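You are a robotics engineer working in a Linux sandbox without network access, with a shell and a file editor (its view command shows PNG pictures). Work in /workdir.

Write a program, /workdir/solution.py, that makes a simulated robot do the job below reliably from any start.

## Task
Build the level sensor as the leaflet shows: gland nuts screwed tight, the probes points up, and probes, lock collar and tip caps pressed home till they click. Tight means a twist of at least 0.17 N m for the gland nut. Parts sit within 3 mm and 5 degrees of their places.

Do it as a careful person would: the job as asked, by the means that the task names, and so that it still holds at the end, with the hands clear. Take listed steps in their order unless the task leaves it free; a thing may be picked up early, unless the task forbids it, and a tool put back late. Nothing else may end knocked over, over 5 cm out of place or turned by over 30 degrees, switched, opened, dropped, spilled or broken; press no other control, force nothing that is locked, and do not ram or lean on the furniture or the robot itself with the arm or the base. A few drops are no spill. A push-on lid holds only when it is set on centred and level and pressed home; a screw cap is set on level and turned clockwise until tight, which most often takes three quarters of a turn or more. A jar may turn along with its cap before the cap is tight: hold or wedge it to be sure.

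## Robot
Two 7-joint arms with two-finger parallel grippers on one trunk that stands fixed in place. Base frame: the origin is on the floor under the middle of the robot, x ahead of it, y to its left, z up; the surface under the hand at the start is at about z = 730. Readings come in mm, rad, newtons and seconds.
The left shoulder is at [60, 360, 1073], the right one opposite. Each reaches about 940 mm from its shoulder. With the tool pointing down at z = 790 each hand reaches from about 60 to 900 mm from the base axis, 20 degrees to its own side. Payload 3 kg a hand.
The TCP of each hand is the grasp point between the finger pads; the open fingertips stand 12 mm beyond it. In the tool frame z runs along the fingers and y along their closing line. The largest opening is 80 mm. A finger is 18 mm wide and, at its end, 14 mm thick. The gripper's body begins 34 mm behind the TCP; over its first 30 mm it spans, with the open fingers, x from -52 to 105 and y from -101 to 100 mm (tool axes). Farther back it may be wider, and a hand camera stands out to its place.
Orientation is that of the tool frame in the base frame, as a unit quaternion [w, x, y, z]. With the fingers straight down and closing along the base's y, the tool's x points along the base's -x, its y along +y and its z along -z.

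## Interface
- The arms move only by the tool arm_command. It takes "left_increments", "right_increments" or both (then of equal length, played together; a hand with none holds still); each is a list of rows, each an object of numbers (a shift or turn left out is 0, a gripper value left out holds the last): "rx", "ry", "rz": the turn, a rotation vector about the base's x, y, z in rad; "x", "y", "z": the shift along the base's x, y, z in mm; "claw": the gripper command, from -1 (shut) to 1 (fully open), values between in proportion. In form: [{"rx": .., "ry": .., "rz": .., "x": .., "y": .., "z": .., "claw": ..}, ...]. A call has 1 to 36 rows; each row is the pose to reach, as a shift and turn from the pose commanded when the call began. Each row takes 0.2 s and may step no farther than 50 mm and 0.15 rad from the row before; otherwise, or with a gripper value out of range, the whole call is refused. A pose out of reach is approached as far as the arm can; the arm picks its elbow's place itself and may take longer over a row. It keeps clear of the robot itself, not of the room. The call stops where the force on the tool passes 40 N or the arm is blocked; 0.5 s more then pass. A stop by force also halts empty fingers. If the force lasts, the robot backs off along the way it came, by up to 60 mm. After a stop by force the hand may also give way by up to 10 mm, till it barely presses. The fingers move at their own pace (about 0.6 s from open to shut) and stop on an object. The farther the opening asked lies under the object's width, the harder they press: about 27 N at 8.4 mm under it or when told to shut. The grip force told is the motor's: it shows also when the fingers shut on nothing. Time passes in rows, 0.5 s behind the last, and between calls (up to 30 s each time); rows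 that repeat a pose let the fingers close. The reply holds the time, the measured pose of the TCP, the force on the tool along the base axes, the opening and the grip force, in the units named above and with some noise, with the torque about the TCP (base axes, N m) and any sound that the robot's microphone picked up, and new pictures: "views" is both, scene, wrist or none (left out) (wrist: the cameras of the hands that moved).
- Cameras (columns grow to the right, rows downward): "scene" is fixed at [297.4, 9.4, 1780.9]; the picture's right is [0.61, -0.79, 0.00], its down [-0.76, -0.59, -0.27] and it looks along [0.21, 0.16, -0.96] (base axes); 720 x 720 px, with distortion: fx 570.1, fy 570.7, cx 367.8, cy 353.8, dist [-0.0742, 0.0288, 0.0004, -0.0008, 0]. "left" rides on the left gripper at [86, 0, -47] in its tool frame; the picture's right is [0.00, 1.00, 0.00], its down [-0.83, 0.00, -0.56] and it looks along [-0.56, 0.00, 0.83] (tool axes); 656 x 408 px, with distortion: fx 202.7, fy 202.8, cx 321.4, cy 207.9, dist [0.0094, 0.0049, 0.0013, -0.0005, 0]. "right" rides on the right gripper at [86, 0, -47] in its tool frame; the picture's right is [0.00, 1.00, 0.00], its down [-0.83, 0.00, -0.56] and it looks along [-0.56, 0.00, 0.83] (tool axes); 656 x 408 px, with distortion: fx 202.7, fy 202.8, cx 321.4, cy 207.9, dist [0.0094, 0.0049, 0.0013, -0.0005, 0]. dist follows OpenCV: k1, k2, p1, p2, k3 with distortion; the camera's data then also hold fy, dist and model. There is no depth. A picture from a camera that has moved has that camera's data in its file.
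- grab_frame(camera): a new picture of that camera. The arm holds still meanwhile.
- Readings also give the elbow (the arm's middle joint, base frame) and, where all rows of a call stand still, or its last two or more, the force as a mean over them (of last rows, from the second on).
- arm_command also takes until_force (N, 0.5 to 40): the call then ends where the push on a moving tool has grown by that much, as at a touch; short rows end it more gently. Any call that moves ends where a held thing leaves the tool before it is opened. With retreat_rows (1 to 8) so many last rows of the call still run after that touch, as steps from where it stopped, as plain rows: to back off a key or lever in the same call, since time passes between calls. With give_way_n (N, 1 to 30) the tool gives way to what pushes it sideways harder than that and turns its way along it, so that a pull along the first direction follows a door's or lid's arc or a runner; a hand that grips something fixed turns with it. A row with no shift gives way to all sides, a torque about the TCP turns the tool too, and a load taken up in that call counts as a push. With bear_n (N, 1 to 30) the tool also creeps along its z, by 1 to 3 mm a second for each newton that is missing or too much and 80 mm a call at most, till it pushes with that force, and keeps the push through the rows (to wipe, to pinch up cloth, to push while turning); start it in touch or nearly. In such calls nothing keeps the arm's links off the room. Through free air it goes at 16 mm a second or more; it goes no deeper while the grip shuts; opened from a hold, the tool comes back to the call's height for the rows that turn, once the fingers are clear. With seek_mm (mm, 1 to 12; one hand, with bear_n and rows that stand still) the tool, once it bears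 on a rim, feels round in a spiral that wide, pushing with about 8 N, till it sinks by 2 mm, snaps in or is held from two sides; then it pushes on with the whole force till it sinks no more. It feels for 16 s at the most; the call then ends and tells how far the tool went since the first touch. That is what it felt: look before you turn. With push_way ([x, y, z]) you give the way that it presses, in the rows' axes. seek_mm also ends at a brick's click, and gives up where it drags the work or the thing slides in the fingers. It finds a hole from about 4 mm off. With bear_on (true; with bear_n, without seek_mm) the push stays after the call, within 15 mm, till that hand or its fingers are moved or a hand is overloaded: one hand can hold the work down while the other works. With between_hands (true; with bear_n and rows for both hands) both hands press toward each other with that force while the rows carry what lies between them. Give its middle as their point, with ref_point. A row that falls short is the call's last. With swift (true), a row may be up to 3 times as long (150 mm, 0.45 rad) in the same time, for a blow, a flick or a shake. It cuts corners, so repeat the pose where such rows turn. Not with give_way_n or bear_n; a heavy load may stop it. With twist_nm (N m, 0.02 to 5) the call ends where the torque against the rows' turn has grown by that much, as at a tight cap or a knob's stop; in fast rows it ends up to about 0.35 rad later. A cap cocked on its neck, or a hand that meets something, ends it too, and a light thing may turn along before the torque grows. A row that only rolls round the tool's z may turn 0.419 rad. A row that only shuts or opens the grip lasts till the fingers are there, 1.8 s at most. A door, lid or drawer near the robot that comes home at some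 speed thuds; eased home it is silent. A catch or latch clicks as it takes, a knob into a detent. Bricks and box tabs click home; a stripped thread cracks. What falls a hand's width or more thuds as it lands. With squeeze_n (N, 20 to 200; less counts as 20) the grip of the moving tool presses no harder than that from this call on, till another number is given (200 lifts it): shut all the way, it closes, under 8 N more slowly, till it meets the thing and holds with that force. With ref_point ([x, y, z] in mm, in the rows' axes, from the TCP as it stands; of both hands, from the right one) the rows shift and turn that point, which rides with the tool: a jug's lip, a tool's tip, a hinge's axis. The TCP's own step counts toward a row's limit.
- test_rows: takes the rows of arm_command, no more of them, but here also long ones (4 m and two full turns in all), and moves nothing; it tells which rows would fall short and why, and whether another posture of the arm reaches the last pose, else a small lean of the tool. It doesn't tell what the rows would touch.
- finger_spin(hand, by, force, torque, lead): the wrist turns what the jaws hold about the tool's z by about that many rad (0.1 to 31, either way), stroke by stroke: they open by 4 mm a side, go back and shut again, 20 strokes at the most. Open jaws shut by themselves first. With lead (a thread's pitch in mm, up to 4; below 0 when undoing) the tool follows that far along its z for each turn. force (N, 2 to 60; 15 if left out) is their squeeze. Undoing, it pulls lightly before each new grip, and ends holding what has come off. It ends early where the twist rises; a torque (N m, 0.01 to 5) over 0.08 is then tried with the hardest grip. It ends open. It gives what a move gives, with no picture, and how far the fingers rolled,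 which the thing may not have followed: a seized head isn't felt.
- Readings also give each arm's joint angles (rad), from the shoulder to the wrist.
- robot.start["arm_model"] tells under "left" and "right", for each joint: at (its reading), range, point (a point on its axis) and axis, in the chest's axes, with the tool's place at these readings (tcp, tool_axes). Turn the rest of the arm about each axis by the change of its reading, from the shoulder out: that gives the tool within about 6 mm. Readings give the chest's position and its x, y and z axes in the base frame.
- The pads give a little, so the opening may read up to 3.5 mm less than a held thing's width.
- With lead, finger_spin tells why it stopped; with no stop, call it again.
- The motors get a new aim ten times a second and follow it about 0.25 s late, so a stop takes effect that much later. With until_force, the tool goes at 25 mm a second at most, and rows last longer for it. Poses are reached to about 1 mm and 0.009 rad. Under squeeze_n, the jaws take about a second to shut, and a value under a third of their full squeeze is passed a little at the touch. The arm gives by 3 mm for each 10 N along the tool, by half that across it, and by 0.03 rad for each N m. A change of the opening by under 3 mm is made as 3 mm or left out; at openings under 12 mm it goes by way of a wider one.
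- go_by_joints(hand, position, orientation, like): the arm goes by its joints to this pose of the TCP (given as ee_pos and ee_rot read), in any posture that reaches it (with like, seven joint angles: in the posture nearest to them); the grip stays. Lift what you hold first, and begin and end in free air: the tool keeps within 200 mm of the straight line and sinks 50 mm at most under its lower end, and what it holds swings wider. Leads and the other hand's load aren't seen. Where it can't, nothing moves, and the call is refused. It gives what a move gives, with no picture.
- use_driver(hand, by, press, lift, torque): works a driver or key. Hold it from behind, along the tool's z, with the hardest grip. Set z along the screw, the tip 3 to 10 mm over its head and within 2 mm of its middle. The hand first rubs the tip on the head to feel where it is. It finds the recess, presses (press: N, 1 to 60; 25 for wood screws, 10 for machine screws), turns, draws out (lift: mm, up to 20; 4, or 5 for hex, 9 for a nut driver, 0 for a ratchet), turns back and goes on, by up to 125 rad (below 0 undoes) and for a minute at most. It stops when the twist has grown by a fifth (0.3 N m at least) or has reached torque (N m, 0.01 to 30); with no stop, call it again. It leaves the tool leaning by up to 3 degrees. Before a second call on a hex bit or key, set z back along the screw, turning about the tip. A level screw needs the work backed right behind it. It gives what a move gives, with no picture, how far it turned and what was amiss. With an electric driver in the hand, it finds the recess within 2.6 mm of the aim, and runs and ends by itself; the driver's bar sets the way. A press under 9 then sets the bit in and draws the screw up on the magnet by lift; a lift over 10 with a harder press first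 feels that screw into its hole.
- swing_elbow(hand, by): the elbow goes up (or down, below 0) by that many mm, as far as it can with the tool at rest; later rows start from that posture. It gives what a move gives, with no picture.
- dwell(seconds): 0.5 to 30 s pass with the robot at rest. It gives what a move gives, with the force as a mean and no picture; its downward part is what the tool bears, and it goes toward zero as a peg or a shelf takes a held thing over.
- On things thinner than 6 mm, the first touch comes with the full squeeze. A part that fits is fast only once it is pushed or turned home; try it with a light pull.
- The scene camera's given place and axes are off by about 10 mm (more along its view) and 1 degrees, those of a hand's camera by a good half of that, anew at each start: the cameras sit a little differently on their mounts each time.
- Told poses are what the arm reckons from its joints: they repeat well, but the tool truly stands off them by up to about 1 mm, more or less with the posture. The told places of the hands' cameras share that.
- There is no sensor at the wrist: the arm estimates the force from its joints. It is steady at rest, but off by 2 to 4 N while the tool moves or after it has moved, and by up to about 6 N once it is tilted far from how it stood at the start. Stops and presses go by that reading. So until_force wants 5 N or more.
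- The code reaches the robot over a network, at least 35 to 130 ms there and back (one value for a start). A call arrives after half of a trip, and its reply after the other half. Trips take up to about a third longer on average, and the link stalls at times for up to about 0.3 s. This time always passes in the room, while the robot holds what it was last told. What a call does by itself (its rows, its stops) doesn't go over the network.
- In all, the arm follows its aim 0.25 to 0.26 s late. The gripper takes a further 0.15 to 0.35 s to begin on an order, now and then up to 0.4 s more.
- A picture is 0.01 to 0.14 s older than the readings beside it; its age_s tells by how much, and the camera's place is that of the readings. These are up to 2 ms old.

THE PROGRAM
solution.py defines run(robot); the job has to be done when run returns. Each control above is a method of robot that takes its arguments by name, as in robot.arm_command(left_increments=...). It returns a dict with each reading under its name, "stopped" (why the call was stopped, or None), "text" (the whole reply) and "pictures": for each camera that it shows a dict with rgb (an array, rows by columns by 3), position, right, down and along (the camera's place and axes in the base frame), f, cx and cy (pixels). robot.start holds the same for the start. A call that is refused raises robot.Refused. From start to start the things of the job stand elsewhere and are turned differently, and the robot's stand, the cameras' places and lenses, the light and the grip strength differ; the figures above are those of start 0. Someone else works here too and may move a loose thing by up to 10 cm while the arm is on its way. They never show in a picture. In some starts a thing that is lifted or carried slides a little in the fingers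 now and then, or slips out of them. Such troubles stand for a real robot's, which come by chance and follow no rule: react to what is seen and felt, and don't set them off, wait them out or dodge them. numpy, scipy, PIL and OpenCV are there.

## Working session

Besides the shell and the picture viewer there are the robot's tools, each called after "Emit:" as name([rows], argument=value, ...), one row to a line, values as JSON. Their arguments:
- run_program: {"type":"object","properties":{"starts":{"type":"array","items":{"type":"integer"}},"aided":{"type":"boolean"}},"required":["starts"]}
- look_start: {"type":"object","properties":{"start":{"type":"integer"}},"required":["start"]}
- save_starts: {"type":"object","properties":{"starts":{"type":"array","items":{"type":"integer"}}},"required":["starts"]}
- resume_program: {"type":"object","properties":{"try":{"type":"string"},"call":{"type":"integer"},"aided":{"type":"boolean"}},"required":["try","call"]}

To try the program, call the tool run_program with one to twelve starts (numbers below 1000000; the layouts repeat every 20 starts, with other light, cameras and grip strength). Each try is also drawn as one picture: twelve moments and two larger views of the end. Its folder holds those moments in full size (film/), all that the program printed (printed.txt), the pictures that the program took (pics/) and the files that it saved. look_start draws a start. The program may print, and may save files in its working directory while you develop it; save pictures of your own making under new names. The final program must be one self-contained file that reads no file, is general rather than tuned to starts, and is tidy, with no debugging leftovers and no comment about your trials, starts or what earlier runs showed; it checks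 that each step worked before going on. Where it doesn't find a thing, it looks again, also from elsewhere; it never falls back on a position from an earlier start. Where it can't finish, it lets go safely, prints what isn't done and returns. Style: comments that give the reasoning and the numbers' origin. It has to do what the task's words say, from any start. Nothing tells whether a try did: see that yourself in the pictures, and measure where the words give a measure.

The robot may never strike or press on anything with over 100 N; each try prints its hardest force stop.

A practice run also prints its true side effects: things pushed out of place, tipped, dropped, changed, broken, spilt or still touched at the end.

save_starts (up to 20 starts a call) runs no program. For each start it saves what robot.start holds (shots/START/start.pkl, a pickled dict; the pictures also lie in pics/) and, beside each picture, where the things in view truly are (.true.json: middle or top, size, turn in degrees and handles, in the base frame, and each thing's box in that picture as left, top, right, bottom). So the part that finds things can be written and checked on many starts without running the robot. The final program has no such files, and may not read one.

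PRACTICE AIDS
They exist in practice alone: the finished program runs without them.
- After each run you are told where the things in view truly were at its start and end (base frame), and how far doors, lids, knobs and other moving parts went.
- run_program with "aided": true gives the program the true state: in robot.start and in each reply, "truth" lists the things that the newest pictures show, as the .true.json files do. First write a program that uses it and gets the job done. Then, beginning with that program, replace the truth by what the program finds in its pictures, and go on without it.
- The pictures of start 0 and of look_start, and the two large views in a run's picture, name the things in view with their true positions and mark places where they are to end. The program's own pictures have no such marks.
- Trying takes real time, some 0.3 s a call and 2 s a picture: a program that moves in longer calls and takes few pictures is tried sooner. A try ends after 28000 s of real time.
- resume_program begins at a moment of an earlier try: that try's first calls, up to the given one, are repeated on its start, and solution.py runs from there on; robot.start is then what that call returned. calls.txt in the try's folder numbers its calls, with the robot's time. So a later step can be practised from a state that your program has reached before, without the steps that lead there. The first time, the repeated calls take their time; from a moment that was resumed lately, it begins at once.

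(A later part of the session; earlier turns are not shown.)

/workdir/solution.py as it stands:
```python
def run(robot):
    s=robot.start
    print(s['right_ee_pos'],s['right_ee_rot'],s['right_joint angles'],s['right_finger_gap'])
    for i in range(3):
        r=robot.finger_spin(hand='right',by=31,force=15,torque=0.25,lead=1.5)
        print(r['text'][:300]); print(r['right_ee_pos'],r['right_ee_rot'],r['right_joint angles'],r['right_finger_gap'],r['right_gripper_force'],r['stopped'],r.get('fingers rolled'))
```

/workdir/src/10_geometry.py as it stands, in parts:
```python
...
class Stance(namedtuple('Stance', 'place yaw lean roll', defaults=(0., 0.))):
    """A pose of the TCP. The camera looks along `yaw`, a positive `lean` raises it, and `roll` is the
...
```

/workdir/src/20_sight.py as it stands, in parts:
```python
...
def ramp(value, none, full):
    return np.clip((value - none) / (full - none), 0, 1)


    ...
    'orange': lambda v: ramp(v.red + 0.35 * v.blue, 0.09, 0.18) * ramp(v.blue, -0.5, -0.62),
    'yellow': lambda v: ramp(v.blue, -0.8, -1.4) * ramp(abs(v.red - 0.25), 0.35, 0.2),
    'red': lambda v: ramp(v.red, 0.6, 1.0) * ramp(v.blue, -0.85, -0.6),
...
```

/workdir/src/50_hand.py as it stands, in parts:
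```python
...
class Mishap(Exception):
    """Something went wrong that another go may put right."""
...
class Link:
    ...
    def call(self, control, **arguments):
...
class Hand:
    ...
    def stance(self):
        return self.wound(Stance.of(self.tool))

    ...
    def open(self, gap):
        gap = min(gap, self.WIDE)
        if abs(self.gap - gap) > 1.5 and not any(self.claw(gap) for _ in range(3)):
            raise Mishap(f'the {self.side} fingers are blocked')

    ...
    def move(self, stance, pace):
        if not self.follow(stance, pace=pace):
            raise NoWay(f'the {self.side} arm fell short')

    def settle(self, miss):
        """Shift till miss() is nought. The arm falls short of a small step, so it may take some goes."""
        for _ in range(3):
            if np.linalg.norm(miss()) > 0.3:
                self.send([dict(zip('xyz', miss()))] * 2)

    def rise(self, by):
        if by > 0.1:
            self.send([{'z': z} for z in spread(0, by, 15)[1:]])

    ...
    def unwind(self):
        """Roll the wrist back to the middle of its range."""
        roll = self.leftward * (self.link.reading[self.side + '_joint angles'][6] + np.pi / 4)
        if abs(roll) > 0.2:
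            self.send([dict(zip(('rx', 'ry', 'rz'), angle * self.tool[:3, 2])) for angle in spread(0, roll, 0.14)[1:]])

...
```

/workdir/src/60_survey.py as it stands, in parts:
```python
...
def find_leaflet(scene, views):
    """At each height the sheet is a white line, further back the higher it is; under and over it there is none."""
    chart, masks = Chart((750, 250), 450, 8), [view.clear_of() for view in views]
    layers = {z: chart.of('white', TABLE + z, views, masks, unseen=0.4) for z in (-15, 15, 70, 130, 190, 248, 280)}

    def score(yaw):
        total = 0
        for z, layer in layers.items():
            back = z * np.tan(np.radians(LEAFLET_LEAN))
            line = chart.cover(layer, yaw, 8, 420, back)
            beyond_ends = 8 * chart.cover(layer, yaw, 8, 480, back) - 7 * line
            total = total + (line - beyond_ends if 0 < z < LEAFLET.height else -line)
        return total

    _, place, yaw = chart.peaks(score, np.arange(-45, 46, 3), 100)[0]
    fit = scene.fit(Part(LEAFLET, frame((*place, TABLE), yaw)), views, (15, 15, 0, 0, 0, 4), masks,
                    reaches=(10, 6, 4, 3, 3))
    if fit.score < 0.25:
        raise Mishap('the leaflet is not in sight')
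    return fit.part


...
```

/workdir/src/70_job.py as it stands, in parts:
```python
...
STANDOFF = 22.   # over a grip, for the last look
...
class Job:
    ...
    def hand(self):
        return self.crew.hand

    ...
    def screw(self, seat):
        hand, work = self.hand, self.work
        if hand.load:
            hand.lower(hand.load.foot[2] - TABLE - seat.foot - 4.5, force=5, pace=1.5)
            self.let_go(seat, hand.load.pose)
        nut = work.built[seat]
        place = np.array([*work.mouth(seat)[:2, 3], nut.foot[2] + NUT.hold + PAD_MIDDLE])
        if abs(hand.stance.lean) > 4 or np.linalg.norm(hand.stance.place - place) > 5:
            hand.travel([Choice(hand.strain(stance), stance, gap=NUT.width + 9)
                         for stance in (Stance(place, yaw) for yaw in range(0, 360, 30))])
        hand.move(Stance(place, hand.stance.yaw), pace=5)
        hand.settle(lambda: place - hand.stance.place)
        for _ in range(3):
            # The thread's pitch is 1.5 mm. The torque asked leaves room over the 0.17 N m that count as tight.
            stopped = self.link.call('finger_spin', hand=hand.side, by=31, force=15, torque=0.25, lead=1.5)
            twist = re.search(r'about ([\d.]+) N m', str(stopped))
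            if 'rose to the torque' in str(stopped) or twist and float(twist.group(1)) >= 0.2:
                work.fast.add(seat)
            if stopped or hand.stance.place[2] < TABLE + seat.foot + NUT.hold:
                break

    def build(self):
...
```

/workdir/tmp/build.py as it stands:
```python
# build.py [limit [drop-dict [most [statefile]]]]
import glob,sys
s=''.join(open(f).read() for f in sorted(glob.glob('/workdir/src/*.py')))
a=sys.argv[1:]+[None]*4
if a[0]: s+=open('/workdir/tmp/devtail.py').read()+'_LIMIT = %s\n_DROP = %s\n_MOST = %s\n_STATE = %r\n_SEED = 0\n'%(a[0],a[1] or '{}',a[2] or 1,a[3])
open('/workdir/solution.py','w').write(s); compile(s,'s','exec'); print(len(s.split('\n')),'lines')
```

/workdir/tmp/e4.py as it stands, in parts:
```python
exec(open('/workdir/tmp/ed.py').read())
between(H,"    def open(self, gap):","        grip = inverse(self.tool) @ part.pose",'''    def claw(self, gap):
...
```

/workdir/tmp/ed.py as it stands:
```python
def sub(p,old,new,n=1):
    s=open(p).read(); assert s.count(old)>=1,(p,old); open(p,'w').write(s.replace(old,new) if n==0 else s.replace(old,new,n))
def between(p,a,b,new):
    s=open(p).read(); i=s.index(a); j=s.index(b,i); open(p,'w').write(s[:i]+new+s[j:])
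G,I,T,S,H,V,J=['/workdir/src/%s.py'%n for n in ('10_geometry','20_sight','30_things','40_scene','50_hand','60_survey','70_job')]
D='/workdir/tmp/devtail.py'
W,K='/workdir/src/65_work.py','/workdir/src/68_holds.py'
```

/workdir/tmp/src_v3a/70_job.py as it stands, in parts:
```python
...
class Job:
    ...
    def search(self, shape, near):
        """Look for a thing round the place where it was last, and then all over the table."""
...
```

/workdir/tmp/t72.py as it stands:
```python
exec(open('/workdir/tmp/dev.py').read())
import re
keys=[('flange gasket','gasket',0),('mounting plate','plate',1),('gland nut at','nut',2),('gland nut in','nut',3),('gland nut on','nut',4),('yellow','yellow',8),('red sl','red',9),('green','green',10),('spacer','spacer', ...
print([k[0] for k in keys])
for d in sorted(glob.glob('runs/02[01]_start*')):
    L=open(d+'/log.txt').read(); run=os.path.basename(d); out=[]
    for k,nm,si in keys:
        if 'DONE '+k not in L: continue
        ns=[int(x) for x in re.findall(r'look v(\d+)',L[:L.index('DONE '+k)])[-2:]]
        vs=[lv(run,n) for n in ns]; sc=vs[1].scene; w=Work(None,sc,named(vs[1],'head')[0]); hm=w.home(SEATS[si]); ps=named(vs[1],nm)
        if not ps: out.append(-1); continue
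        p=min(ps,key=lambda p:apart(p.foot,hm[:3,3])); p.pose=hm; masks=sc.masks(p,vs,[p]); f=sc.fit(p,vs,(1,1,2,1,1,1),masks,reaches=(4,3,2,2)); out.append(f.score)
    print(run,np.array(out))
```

View /workdir/tmp/a.png

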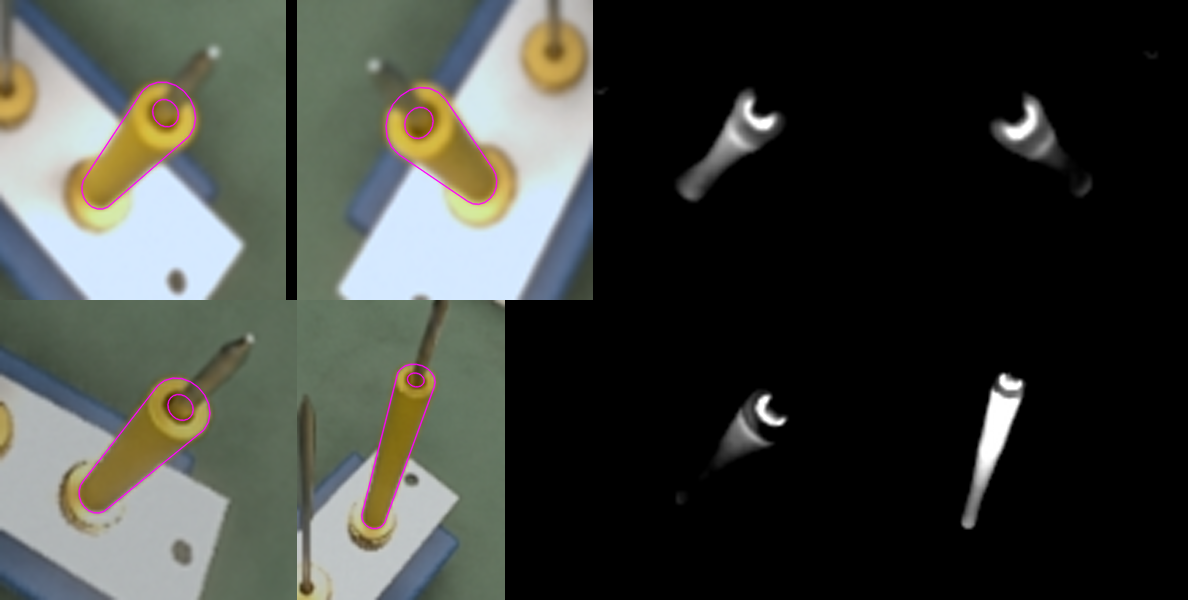

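```bash
cd /workdir && python - <<'E'
exec(open('tmp/ed.py').read())
sub(I,"ramp(v.blue, -0.8, -1.4)","ramp(v.blue, -0.65, -1.15)")
sub(V,"    if fit.score < 0.25:\n        raise Mishap('the leaflet is not in sight')","    if fit.score < 0.15:   # its print, and a camera not yet calibrated, keep the score low\n        raise Mishap('the leaflet is not in sight')")
sub(J,'''            stopped = self.link.call('finger_spin', hand=hand.side, by=31, force=15, torque=0.25, lead=1.5)
''','''            stopped = self.link.call('finger_spin', hand=hand.side, by=31, force=15, torque=0.25, lead=1.5)
            hand.open(max(hand.gap, NUT.width + 12))   # a spin that breaks off leaves the jaws shut
            hand.unwind()
''')
E
python tmp/t72.py | head -8; grep -v "test:" runs/021_start44/log.txt > tmp/l.txt; n=$(grep -n "probe slipped" tmp/l.txt | head -1 | cut -d: -f1); sed -n "$((n-6)),\$p" tmp/l.txt | grep -v "look v\|  best 0.[0-3]" | head -120 | cut -c1-210
```

```text
['flange gasket', 'mounting plate', 'gland nut at', 'gland nut in', 'gland nut on', 'yellow', 'red sl', 'green', 'spacer']
020_start26 [0.71 0.6  0.62 0.61 0.56 0.63 0.7  0.6 ]
020_start28 [0.7  0.54 0.68 0.68 0.43 0.53 0.55 0.63]
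020_start30 [0.68 0.57 0.65 0.68 0.53 0.58 0.67 0.61]
020_start32 [0.73 0.7  0.69 0.63 0.55 0.63 0.65 0.69]
020_start35 [0.7  0.67 0.7  0.65 0.51 0.45 0.56 0.67]
020_start36 [0.69 0.63 0.63 0.66 0.55 0.59 0.63 0.57]
020_start41 [0.71 0.59 0.67 0.68 0.57 0.55 0.65 0.67]
1033.6 #567   pick probe [637.5 499.7 842.5] t0 
1042.7 #573     fit(pick) 0.70 probe d [ 0.8 -0.1  0. ] 
1048.5 #578   take probe [638.3 499.6 842.5] t0 left gap 3.4 stance [639.2 499.3 923. ] -20 0 -0 grip [  0.6   0.  180. ] up 0
1048.5 #578   offer 
1049.9 #581     arm_command 0 [539.3, 178.6, 980.8] [1.1, -0.1, 0.6] 0.0 stopped in row 16 (left hand): the held thing left the tool; the commanded pose is now the measured one  
1055.6 #582 MISHAP in follow the probe slipped out of the fingers
1055.6 #582 == probe on the outer stud go 1 
1055.6 #582   search probe [539.6 179.4 900.3] t0 {'everywhere': False}
1084.2 #605   best 0.72 probe [520.8 185.8 767.4] t69 err [-0.2 -2.2 -0.6] truetilt 69
1101.9 #617   best 0.61 probe [521.4 187.9 767.4] t68 err [ 0.4 -0.1 -0.6] truetilt 69
1118.5 #633   ends 0.87 probe [521.4 187.9 767.4] t112 err [ 0.4 -0.1 -0.6] truetilt 69 flip
1124.2 #640     fit(track) 0.78 sensor head d [0.1 0.3 0. ] 
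1124.2 #640   track True [475.3 122.1 730. ] -180.0
1124.2 #640   found_in None clicks 2 0
1124.2 #640   plan left probe 58 23
1124.2 #640   pick probe [521.4 187.9 767.4] t112 
1133.0 #645     fit(pick) 0.65 probe d [-0.7 -1.5  0. ] 
1138.8 #650   take probe [521.1 186.2 767.4] t112 left gap 2.6 stance [523.9 192.8 769. ] -113 -30 -0 grip [-103.9    0.    19.2] up 82
1138.8 #650   offer 
1146.4 #655   regard steady 0.86 z 0.00 free 0.00 dfoot [-0.1 -0.2 -1. ] dlean -0.1 err [-0.4 -0.4 -1.7] truetilt 179
1146.4 #655     fit(track) 0.62 sensor head d [ 0.9 -0.4  0. ] 
1146.4 #655   track True [475.3 122.1 730. ] -180.0
1153.0 #660   click 
1154.3 #662     arm_command 18.0 [521.5, 118.5, 869.8] [5.9, -0.9, 3.6] 2.9 stopped in row 12 (left hand): TOUCH  
1162.6 #665 MISHAP in click the probe on the outer stud did not click
1162.6 #665 == probe on the outer stud go 2 
1162.6 #665   offer 
1165.3 #670   regard steady 0.87 z 0.00 free 0.00 dfoot [ 0.1 -0.2  0.6] dlean 0.1 err [ -0.7   0.3 -11.8] truetilt 179
1165.3 #670     fit(track) 0.59 sensor head d [ 0.5 -0.3  0. ] 
1165.3 #670   track True [475.3 122.1 730. ] -180.0
1171.9 #675   click 
1181.3 #680 MISHAP in click the probe on the outer stud did not click
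1181.3 #680 == probe on the outer stud go 3 
1181.3 #680   offer 
1184.1 #685   regard steady 0.85 z 0.00 free 0.00 dfoot [-0.   0.4 -0.1] dlean 0.0 err [ -0.   -0.2 -18.8] truetilt 180
1184.1 #685     fit(track) 0.60 sensor head d [ 1.1 -0.1  0. ] 
1184.1 #685   track True [475.3 122.1 730. ] -180.0
1190.7 #690   click 
1200.0 #695 MISHAP in click the probe on the outer stud did not click
1200.0 #695 == probe on the outer stud go 4 
1200.0 #695   set_down 
1206.0 #699     swing_elbow 0 [675.5, 37.0, 866.9] [5.9, -1.6, 2.8] 2.9 None  
1210.6 #702     arm_command 0 [675.9, 37.8, 827.3] [5.3, -1.7, 3.7] 12.7 None thud 
1211.5 #702   release [675.9  37.8 827.3] -120 70
1211.5 #702 == probe on the outer stud go 5 
1222.1 #710     fit(track) 0.76 sensor head d [ 0.2 -0.3  0. ] 
1222.1 #710   track True [475.5 121.8 730. ] -180.0
1222.1 #710   found_in None clicks 2 0
1235.9 #721 MISHAP in build_in the probe is not where it was
1235.9 #721 == probe on the outer stud go 6 
1235.9 #721   search probe [676.9  39.8 821.1] t12 {'everywhere': False}
1241.3 #724     swing_elbow 0 [374.7, -173.7, 1110.5] [-1.5, -0.2, 1.2] 79.9 None  
1263.9 #742   best 0.77 probe [725.2 122.8 732. ] t90 err [1.2 0.8 0. ] truetilt 90
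1263.9 #742   best 0.50 probe [445.3 110.9 825. ] t126 err [ 15.3 -12.1 -40. ] truetilt 0
1263.9 #742   best 0.56 probe [474.3  98.1 785. ] t90 err [ -0.7 -24.9 -80. ] truetilt 0
1282.7 #756   best 0.51 probe [724.9 123.  732. ] t90 err [0.9 1.  0. ] truetilt 90
1304.0 #775   ends 1.53 probe [724.1 121.7 732. ] t90 err [ 0.1 -0.3  0. ] truetilt 90 flip
1312.7 #782     fit(track) 0.77 sensor head d [-0.   0.4  0. ] 
1312.7 #782   track True [475.5 122.2 730. ] -179.9
1312.7 #782   found_in None clicks 2 0
1312.7 #782   plan left probe 38 28
1312.7 #782   plan right probe 11 49
1312.7 #782   pick probe [724.1 121.7 732. ] t90 
1319.7 #786     swing_elbow 0 [709.0, 96.9, 941.3] [-0.1, 0.2, -0.1] 15.8 None  
1324.9 #788     fit(pick) 0.65 probe d [0.4 1.  0. ] 
1330.9 #793   take probe [724.8 122.6 732. ] t90 left gap 2.9 stance [710.   96.9 742.1] 60 0 0 grip [-129.1    0.     9.9] up 90
1330.9 #793   offer 
1340.7 #798   regard steady 0.85 z 0.00 free 0.00 dfoot [-0.  -0.4  0.2] dlean 0.0 err [-0.7 -1.2 -0.8] truetilt 2
1340.7 #798     fit(track) 0.87 sensor head d [ 0.6 -1.   0. ] 
1340.7 #798   track True [475.5 122.2 730. ] -179.9
1344.5 #803     arm_command 6 [521.6, 111.4, 929.5] [6.3, -1.6, 4.1] 2.9 stopped in row 7 (left hand): TOUCH  
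1349.1 #807     arm_command 6 [522.3, 110.3, 929.3] [6.7, -2.1, 2.9] 2.9 stopped in row 4 (left hand): TOUCH  
1354.1 #812     arm_command 6 [521.7, 113.6, 929.5] [5.5, -2.6, 3.9] 2.9 stopped in row 4 (left hand): TOUCH  
1360.5 #817     arm_command 6 [523.0, 112.8, 929.5] [4.8, -1.9, 2.9] 2.9 stopped in row 4 (left hand): TOUCH  
1365.4 #822     arm_command 6 [522.3, 109.2, 928.4] [6.5, -1.2, 0.8] 2.9 stopped in row 5 (left hand): TOUCH  
1370.5 #825   click 
1371.9 #827     arm_command 17.0 [521.1, 110.0, 892.0] [5.6, -1.2, 19.0] 2.9 None snap 
1377.1 #829   release [521.3 110.3 892. ] -90 91
1377.1 #829 == probe on the outer stud go 7 
1387.2 #837     fit(track) 0.71 sensor head d [-0.2 -0.3  0. ] 
1387.2 #837   track True [475.3 121.9 730. ] -180.0
1387.2 #837 DONE probe on the outer stud
1387.2 #837 STATE 8
1387.2 #837 == yellow sleeve on the outer stud go 0 
1390.8 #840     swing_elbow 0 [329.7, 559.1, 1099.3] [1.4, -1.8, 1.0] 79.7 None  
1398.7 #846     fit(track) 0.82 sensor head d [0.2 0.  0. ] 
1398.7 #846   track True [475.5 121.9 730. ] -179.8
1412.9 #859   best 0.81 yellow sleeve [ 645.4 -239.9  800.1] t0 err [0.4 0.1 0.1] truetilt 0
1412.9 #859   plan right yellow sleeve 505 16
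1412.9 #859   pick yellow sleeve [ 645.4 -239.9  800.1] t0 
1421.8 #865     fit(pick) 0.82 yellow sleeve d [-0.   0.1  0. ] 
1427.6 #870   take yellow sleeve [ 645.5 -239.9  800.1] t0 right gap 11.0 stance [ 645.3 -240.1  856.8] 60 0 -0 grip [ -0.2   0.  117.7] up -0
1427.6 #870   offer 
1436.3 #875   regard steady 0.77 z 0.77 free 0.78 dfoot [-0.5 -0.   0. ] dlean 0.1 err [0.2 0.7 0.2] truetilt 0
1436.3 #875     fit(track) 0.76 sensor head d [-0.5  0.4  0. ] 
1436.3 #875   track True [475.5 121.9 730. ] -179.8
1443.2 #880   lay 
1451.9 #882   release [521.4 121.3 933.5] 120 -0
1451.9 #882 == yellow sleeve on the outer stud go 1 
1459.2 #890     fit(track) 0.81 sensor head d [-0.1  0.3  0. ] 
1459.2 #890   track True [475.3 122.2 730. ] -179.8
1459.2 #890   found_in (array([ 0.2,  1.2, -0.6]), 't0.2', 'err [ 0.3 -0.8 -0.6] truetilt 0') clicks 3 0
1459.2 #890 DONE yellow sleeve on the outer stud
1459.2 #890 STATE 9
1459.2 #890 == red sleeve in the middle go 0 
1471.2 #900   best 0.78 red sleeve [ 645.2 -294.8  800.1] t0 err [0.2 0.2 0.1] truetilt 0
1471.2 #900   plan right red sleeve 500 17
1471.2 #900   pick red sleeve [ 645.2 -294.8  800.1] t0 
1480.7 #906     fit(pick) 0.82 red sleeve d [0.2 0.2 0. ] 
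1486.5 #911   take red sleeve [ 645.4 -294.6  800.1] t0 right gap 11.0 stance [ 645.4 -294.4  856.8] 30 -0 -0 grip [  0.5   0.  117.7] up -0
1486.5 #911   offer 
1494.9 #916   regard steady 0.68 z 0.80 free 0.85 dfoot [-0.  -0.1 11.7] dlean 0.0 err [ 0.3  0.2 -0. ] truetilt 0
1494.9 #916     fit(track) 0.81 sensor head d [0.3 0.  0. ] 
1494.9 #916   track True [475.3 122.2 730. ] -179.8
1501.7 #921   lay 
1510.4 #923   release [474.3 121.9 933.8] 120 -0
1510.4 #923 == red sleeve in the middle go 1 
1517.7 #931     fit(track) 0.80 sensor head d [0.3 0.1 0. ] 
1517.7 #931   track True [475.7 122.3 730. ] -179.8
1517.7 #931   found_in (array([-0.1,  0.1,  0.7]), 't0.4', 'err [ 0.5 -0.1  0.7] truetilt 0') clicks 3 0
```

```bash
cd /workdir && python - <<'E'
exec(open('tmp/ed.py').read())
between(J,"        hand.move(Stance(place, hand.stance.yaw), pace=5)\n","    def build(self):",'''        for _ in range(3):   # it takes some 27 rad, and one call makes 18
            hand.move(Stance(place, hand.stance.yaw), pace=5)
            hand.settle(lambda: place - hand.stance.place)
            # The thread's pitch is 1.5 mm. The torque asked leaves room over the 0.17 N m that count as tight.
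            stopped = self.link.call('finger_spin', hand=hand.side, by=31, force=15, torque=0.25, lead=1.5)
            twist = re.search(r'about ([\\d.]+) N m', str(stopped))
            if 'rose to the torque' in str(stopped) or twist and float(twist.group(1)) >= 0.2:
                work.fast.add(seat)
            place[2] = hand.stance.place[2]
            hand.open(max(hand.gap, NUT.width + 9))   # a spin that breaks off leaves the jaws shut
            hand.rise(STANDOFF)
            hand.unwind()
            if stopped or place[2] < TABLE + seat.foot + NUT.hold:
                break

''')
E
cat tmp/ed.py; grep -n "def screw" -A36 src/70_job.py
```

```text
def sub(p,old,new,n=1):
    s=open(p).read(); assert s.count(old)>=1,(p,old); open(p,'w').write(s.replace(old,new) if n==0 else s.replace(old,new,n))
def between(p,a,b,new):
    s=open(p).read(); i=s.index(a); j=s.index(b,i); open(p,'w').write(s[:i]+new+s[j:])
G,I,T,S,H,V,J=['/workdir/src/%s.py'%n for n in ('10_geometry','20_sight','30_things','40_scene','50_hand','60_survey','70_job')]
D='/workdir/tmp/devtail.py'
W,K='/workdir/src/65_work.py','/workdir/src/68_holds.py'
462:    def screw(self, seat):
463-        hand, work = self.hand, self.work
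464-        if hand.load:
465-            hand.lower(hand.load.foot[2] - TABLE - seat.foot - 4.5, force=5, pace=1.5)
466-            self.let_go(seat, hand.load.pose)
467-        nut = work.built[seat]
468-        place = np.array([*work.mouth(seat)[:2, 3], nut.foot[2] + NUT.hold + PAD_MIDDLE])
469-        if abs(hand.stance.lean) > 4 or np.linalg.norm(hand.stance.place - place) > 5:
470-            hand.travel([Choice(hand.strain(stance), stance, gap=NUT.width + 9)
471-                         for stance in (Stance(place, yaw) for yaw in range(0, 360, 30))])
472-        for _ in range(3):   # it takes some 27 rad, and one call makes 18
473-            hand.move(Stance(place, hand.stance.yaw), pace=5)
474-            hand.settle(lambda: place - hand.stance.place)
475-            # The thread's pitch is 1.5 mm. The torque asked leaves room over the 0.17 N m that count as tight.
476-            stopped = self.link.call('finger_spin', hand=hand.side, by=31, force=15, torque=0.25, lead=1.5)
477-            twist = re.search(r'about ([\d.]+) N m', str(stopped))
478-            if 'rose to the torque' in str(stopped) or twist and float(twist.group(1)) >= 0.2:
479-                work.fast.add(seat)
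480-            place[2] = hand.stance.place[2]
481-            hand.open(max(hand.gap, NUT.width + 9))   # a spin that breaks off leaves the jaws shut
482-            hand.rise(STANDOFF)
483-            hand.unwind()
484-            if stopped or place[2] < TABLE + seat.foot + NUT.hold:
485-                break
486-
487-    def build(self):
488-        if not (self.persist(self.take_stock) and self.persist(self.site_head)):
489-            return
490-        for _ in range(2 * len(SEATS)):   # some may have to be pressed again
491-            seat = self.work.next_seat()
492-            if not seat:
493-                return
494-            self.work.done.discard(seat)
495-            if not self.persist(self.build_in, seat):
496-                return
497-            self.work.done.add(seat)
498-
```

```bash
cd /workdir && for s in 59 46 58 53; do echo == $s; grep -v "test:" runs/021_start$s/log.txt | grep -v "look v" | grep -B4 -A7 "MISHAP.*tip cap" | cut -c1-170; done; echo == 28;  grep -v "test:" runs/021_start28/log.txt | grep -v "look v" | grep -B8 -A14 "MISHAP.*no way" | cut -c1-170
```

```text
== 59
1286.0 #764 DONE tip cap in the middle
1286.0 #764 STATE 15
1286.0 #764 == tip cap on the outer stud go 0 
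1299.1 #774   best 0.12 tip cap [ 547.1 -135.8  735.8] t90 err [-1.9 33.2 -0.2] truetilt 90
1299.1 #774 MISHAP in build_in the tip cap is not where it was
1299.1 #774 == tip cap on the outer stud go 1 
1299.1 #774   search tip cap [ 557.1 -127.4  744.8] t90 {'everywhere': False}
1318.7 #791     swing_elbow 0 [535.9, -115.1, 890.8] [0.5, 0.9, -1.4] 79.8 None  
1327.6 #795   best 0.78 tip cap [ 549.  -168.7  735.8] t90 err [-0.   0.3 -0.2] truetilt 90
1327.6 #795   best 0.18 tip cap [ 639.8 -297.5  735.9] t113 err [  90.8 -128.5   -0.1] truetilt 90
1327.6 #795   best 0.18 tip cap [ 660.1 -293.6  743.5] t43 err [ 111.1 -124.6    7.5] truetilt 90
1327.6 #795   best 0.14 tip cap [ 722.7 -303.4  735.8] t90 err [ 173.7 -134.4   -0.2] truetilt 90
== 46
1502.7 #846   best 0.55 tip cap [ 702.2 -158.   735.8] t90 err [ 0.2  0.  -0.2] truetilt 90
1502.7 #846   plan right tip cap 1117 33
1502.7 #846   pick tip cap [ 702.2 -158.   735.8] t90 
1508.5 #850     fit(pick) 0.00 tip cap d [0. 0. 0.] 
1508.5 #850 MISHAP in pick the tip cap is no longer where it was
1508.5 #850 == tip cap on the outer stud go 1 
1520.5 #858     fit(track) 0.85 sensor head d [ 0.3 -0.7  0. ] 
1520.5 #858   track True [420.2 112.  730. ] -1.6
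1520.5 #858   found_in None clicks 6 0
1534.7 #868   best 0.00 tip cap [ 699.  -159.5  735.8] t90 err [-30.  -60.5  -0.2] truetilt 88
1534.7 #868 MISHAP in build_in the tip cap is not where it was
1534.7 #868 == tip cap on the outer stud go 2 
1534.7 #868   search tip cap [ 702.2 -158.   735.8] t90 {'everywhere': False}
1542.9 #872     swing_elbow 0 [361.7, -97.7, 1110.3] [-0.2, 1.3, 0.5] 80.0 None  
1566.5 #890   best 0.70 tip cap [729.2 -98.9 735.8] t90 err [ 0.2  0.1 -0.2] truetilt 88
1566.5 #890   best 0.12 tip cap [ 544.6 -185.8  750. ] t0 err [-184.4  -86.8   14. ] truetilt 88
1566.5 #890   best 0.12 tip cap [ 546.7 -249.5  750. ] t0 err [-182.3 -150.5   14. ] truetilt 88
1566.5 #890   best 0.13 tip cap [ 589.7 -211.   735.8] t90 err [-139.3 -112.    -0.2] truetilt 88
== 58
1332.5 #771   plan right tip cap 5 182
1332.5 #771   plan left tip cap 0 inf
1332.5 #771   pick tip cap [ 638.2 -239.4  735.7] t88 
1340.0 #776     fit(pick) 0.18 tip cap d [-0.6  0.4  0. ] 
1340.0 #776 MISHAP in pick the tip cap is no longer where it was
1340.0 #776 == tip cap on the outer stud go 1 
1351.5 #784     fit(track) 0.64 sensor head d [ 0.1 -0.2  0. ] 
1351.5 #784   track True [524.9 132.9 730. ] -0.6
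1351.5 #784   found_in None clicks 6 0
1367.7 #796   best 0.46 tip cap [ 638.1 -239.4  735.8] t90 err [ 1.1 -0.4 -0.2] truetilt 90
1367.7 #796   plan right tip cap 6 209
1367.7 #796   plan left tip cap 0 inf
== 53
1711.5 #1032   plan left tip cap 41 150
1711.5 #1032   pick tip cap [ 604.8 -111.   735.8] t90 
1716.4 #1037     swing_elbow 0 [608.0, -111.1, 787.6] [-1.3, -0.9, 1.0] 33.6 None  
1718.8 #1039     fit(pick) 0.18 tip cap d [0. 0. 0.] 
1718.8 #1039 MISHAP in pick the tip cap is no longer where it was
1718.8 #1039 == tip cap in the middle go 1 
1730.3 #1047     fit(track) 0.65 sensor head d [ 0.2 -0.4  0. ] 
1730.3 #1047   track True [419.6 173.3 730. ] 0.2
1730.3 #1047   found_in None clicks 5 0
1733.6 #1050     swing_elbow 0 [444.0, -214.1, 992.3] [-1.6, -0.5, 0.8] 79.8 None  
1745.4 #1058     swing_elbow 0 [456.8, -261.7, 772.5] [0.2, -1.1, -0.3] 79.8 None  
1747.1 #1059   best 0.68 tip cap [ 443.5 -239.   740.7] t124 err [ 0.5 -0.   0.7] truetilt 123
== 28
1506.3 #881 DONE tip cap in the middle
1506.3 #881 STATE 15
1506.3 #881 == tip cap on the outer stud go 0 
1523.4 #892   best 0.53 tip cap [805.6 -51.9 735.8] t90 err [-0.4  0.1 -0.2] truetilt 88
1523.4 #892   plan right tip cap 0 inf
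1523.4 #892   plan left tip cap 0 inf
1523.4 #892   make_room tip cap [805.6 -51.9 735.8] t90 
1523.4 #892   shove tip cap [805.6 -51.9 735.8] t90 
1529.4 #894 MISHAP in shove the left arm found no way to where it has to go
1529.4 #894 == tip cap on the outer stud go 1 
1536.3 #900     fit(track) 0.76 sensor head d [ 0.7 -0.6  0. ] 
1536.3 #900   track True [562.8 199.7 730. ] 178.6
1536.3 #900   found_in None clicks 6 0
1536.3 #900   plan right tip cap 6 247
1536.3 #900   plan left tip cap 0 inf
1551.8 #908     fit(track) 0.84 sensor head d [-0.5  0.4  0. ] 
1551.8 #908   track True [562.3 200.2 730. ] 178.6
1551.8 #908   pick tip cap [805.6 -51.9 735.8] t90 
1560.9 #913     fit(pick) 0.25 tip cap d [2.2 0.6 0. ] 
1567.1 #918   take tip cap [805.6 -51.9 735.8] t90 right gap 21.5 stance [811.6 -52.4 745. ] 183 11 -2 grip [ -7.2 -11.5   8.4] up -40
1567.1 #918   set_down 
1576.8 #923     arm_command 6 [517.7, -273.1, 743.6] [0.0, -0.5, -0.3] 21.5 stopped in row 10 (right hand): TOUCH  
1580.5 #924   release [ 517.7 -273.1  743.5] -30 0
```

```bash
cd /workdir && awk 'length>120' src/*.py; python tmp/build.py 17 "{'*':0.14,'head':0.1}" 2
```

```text
2259 lines
```

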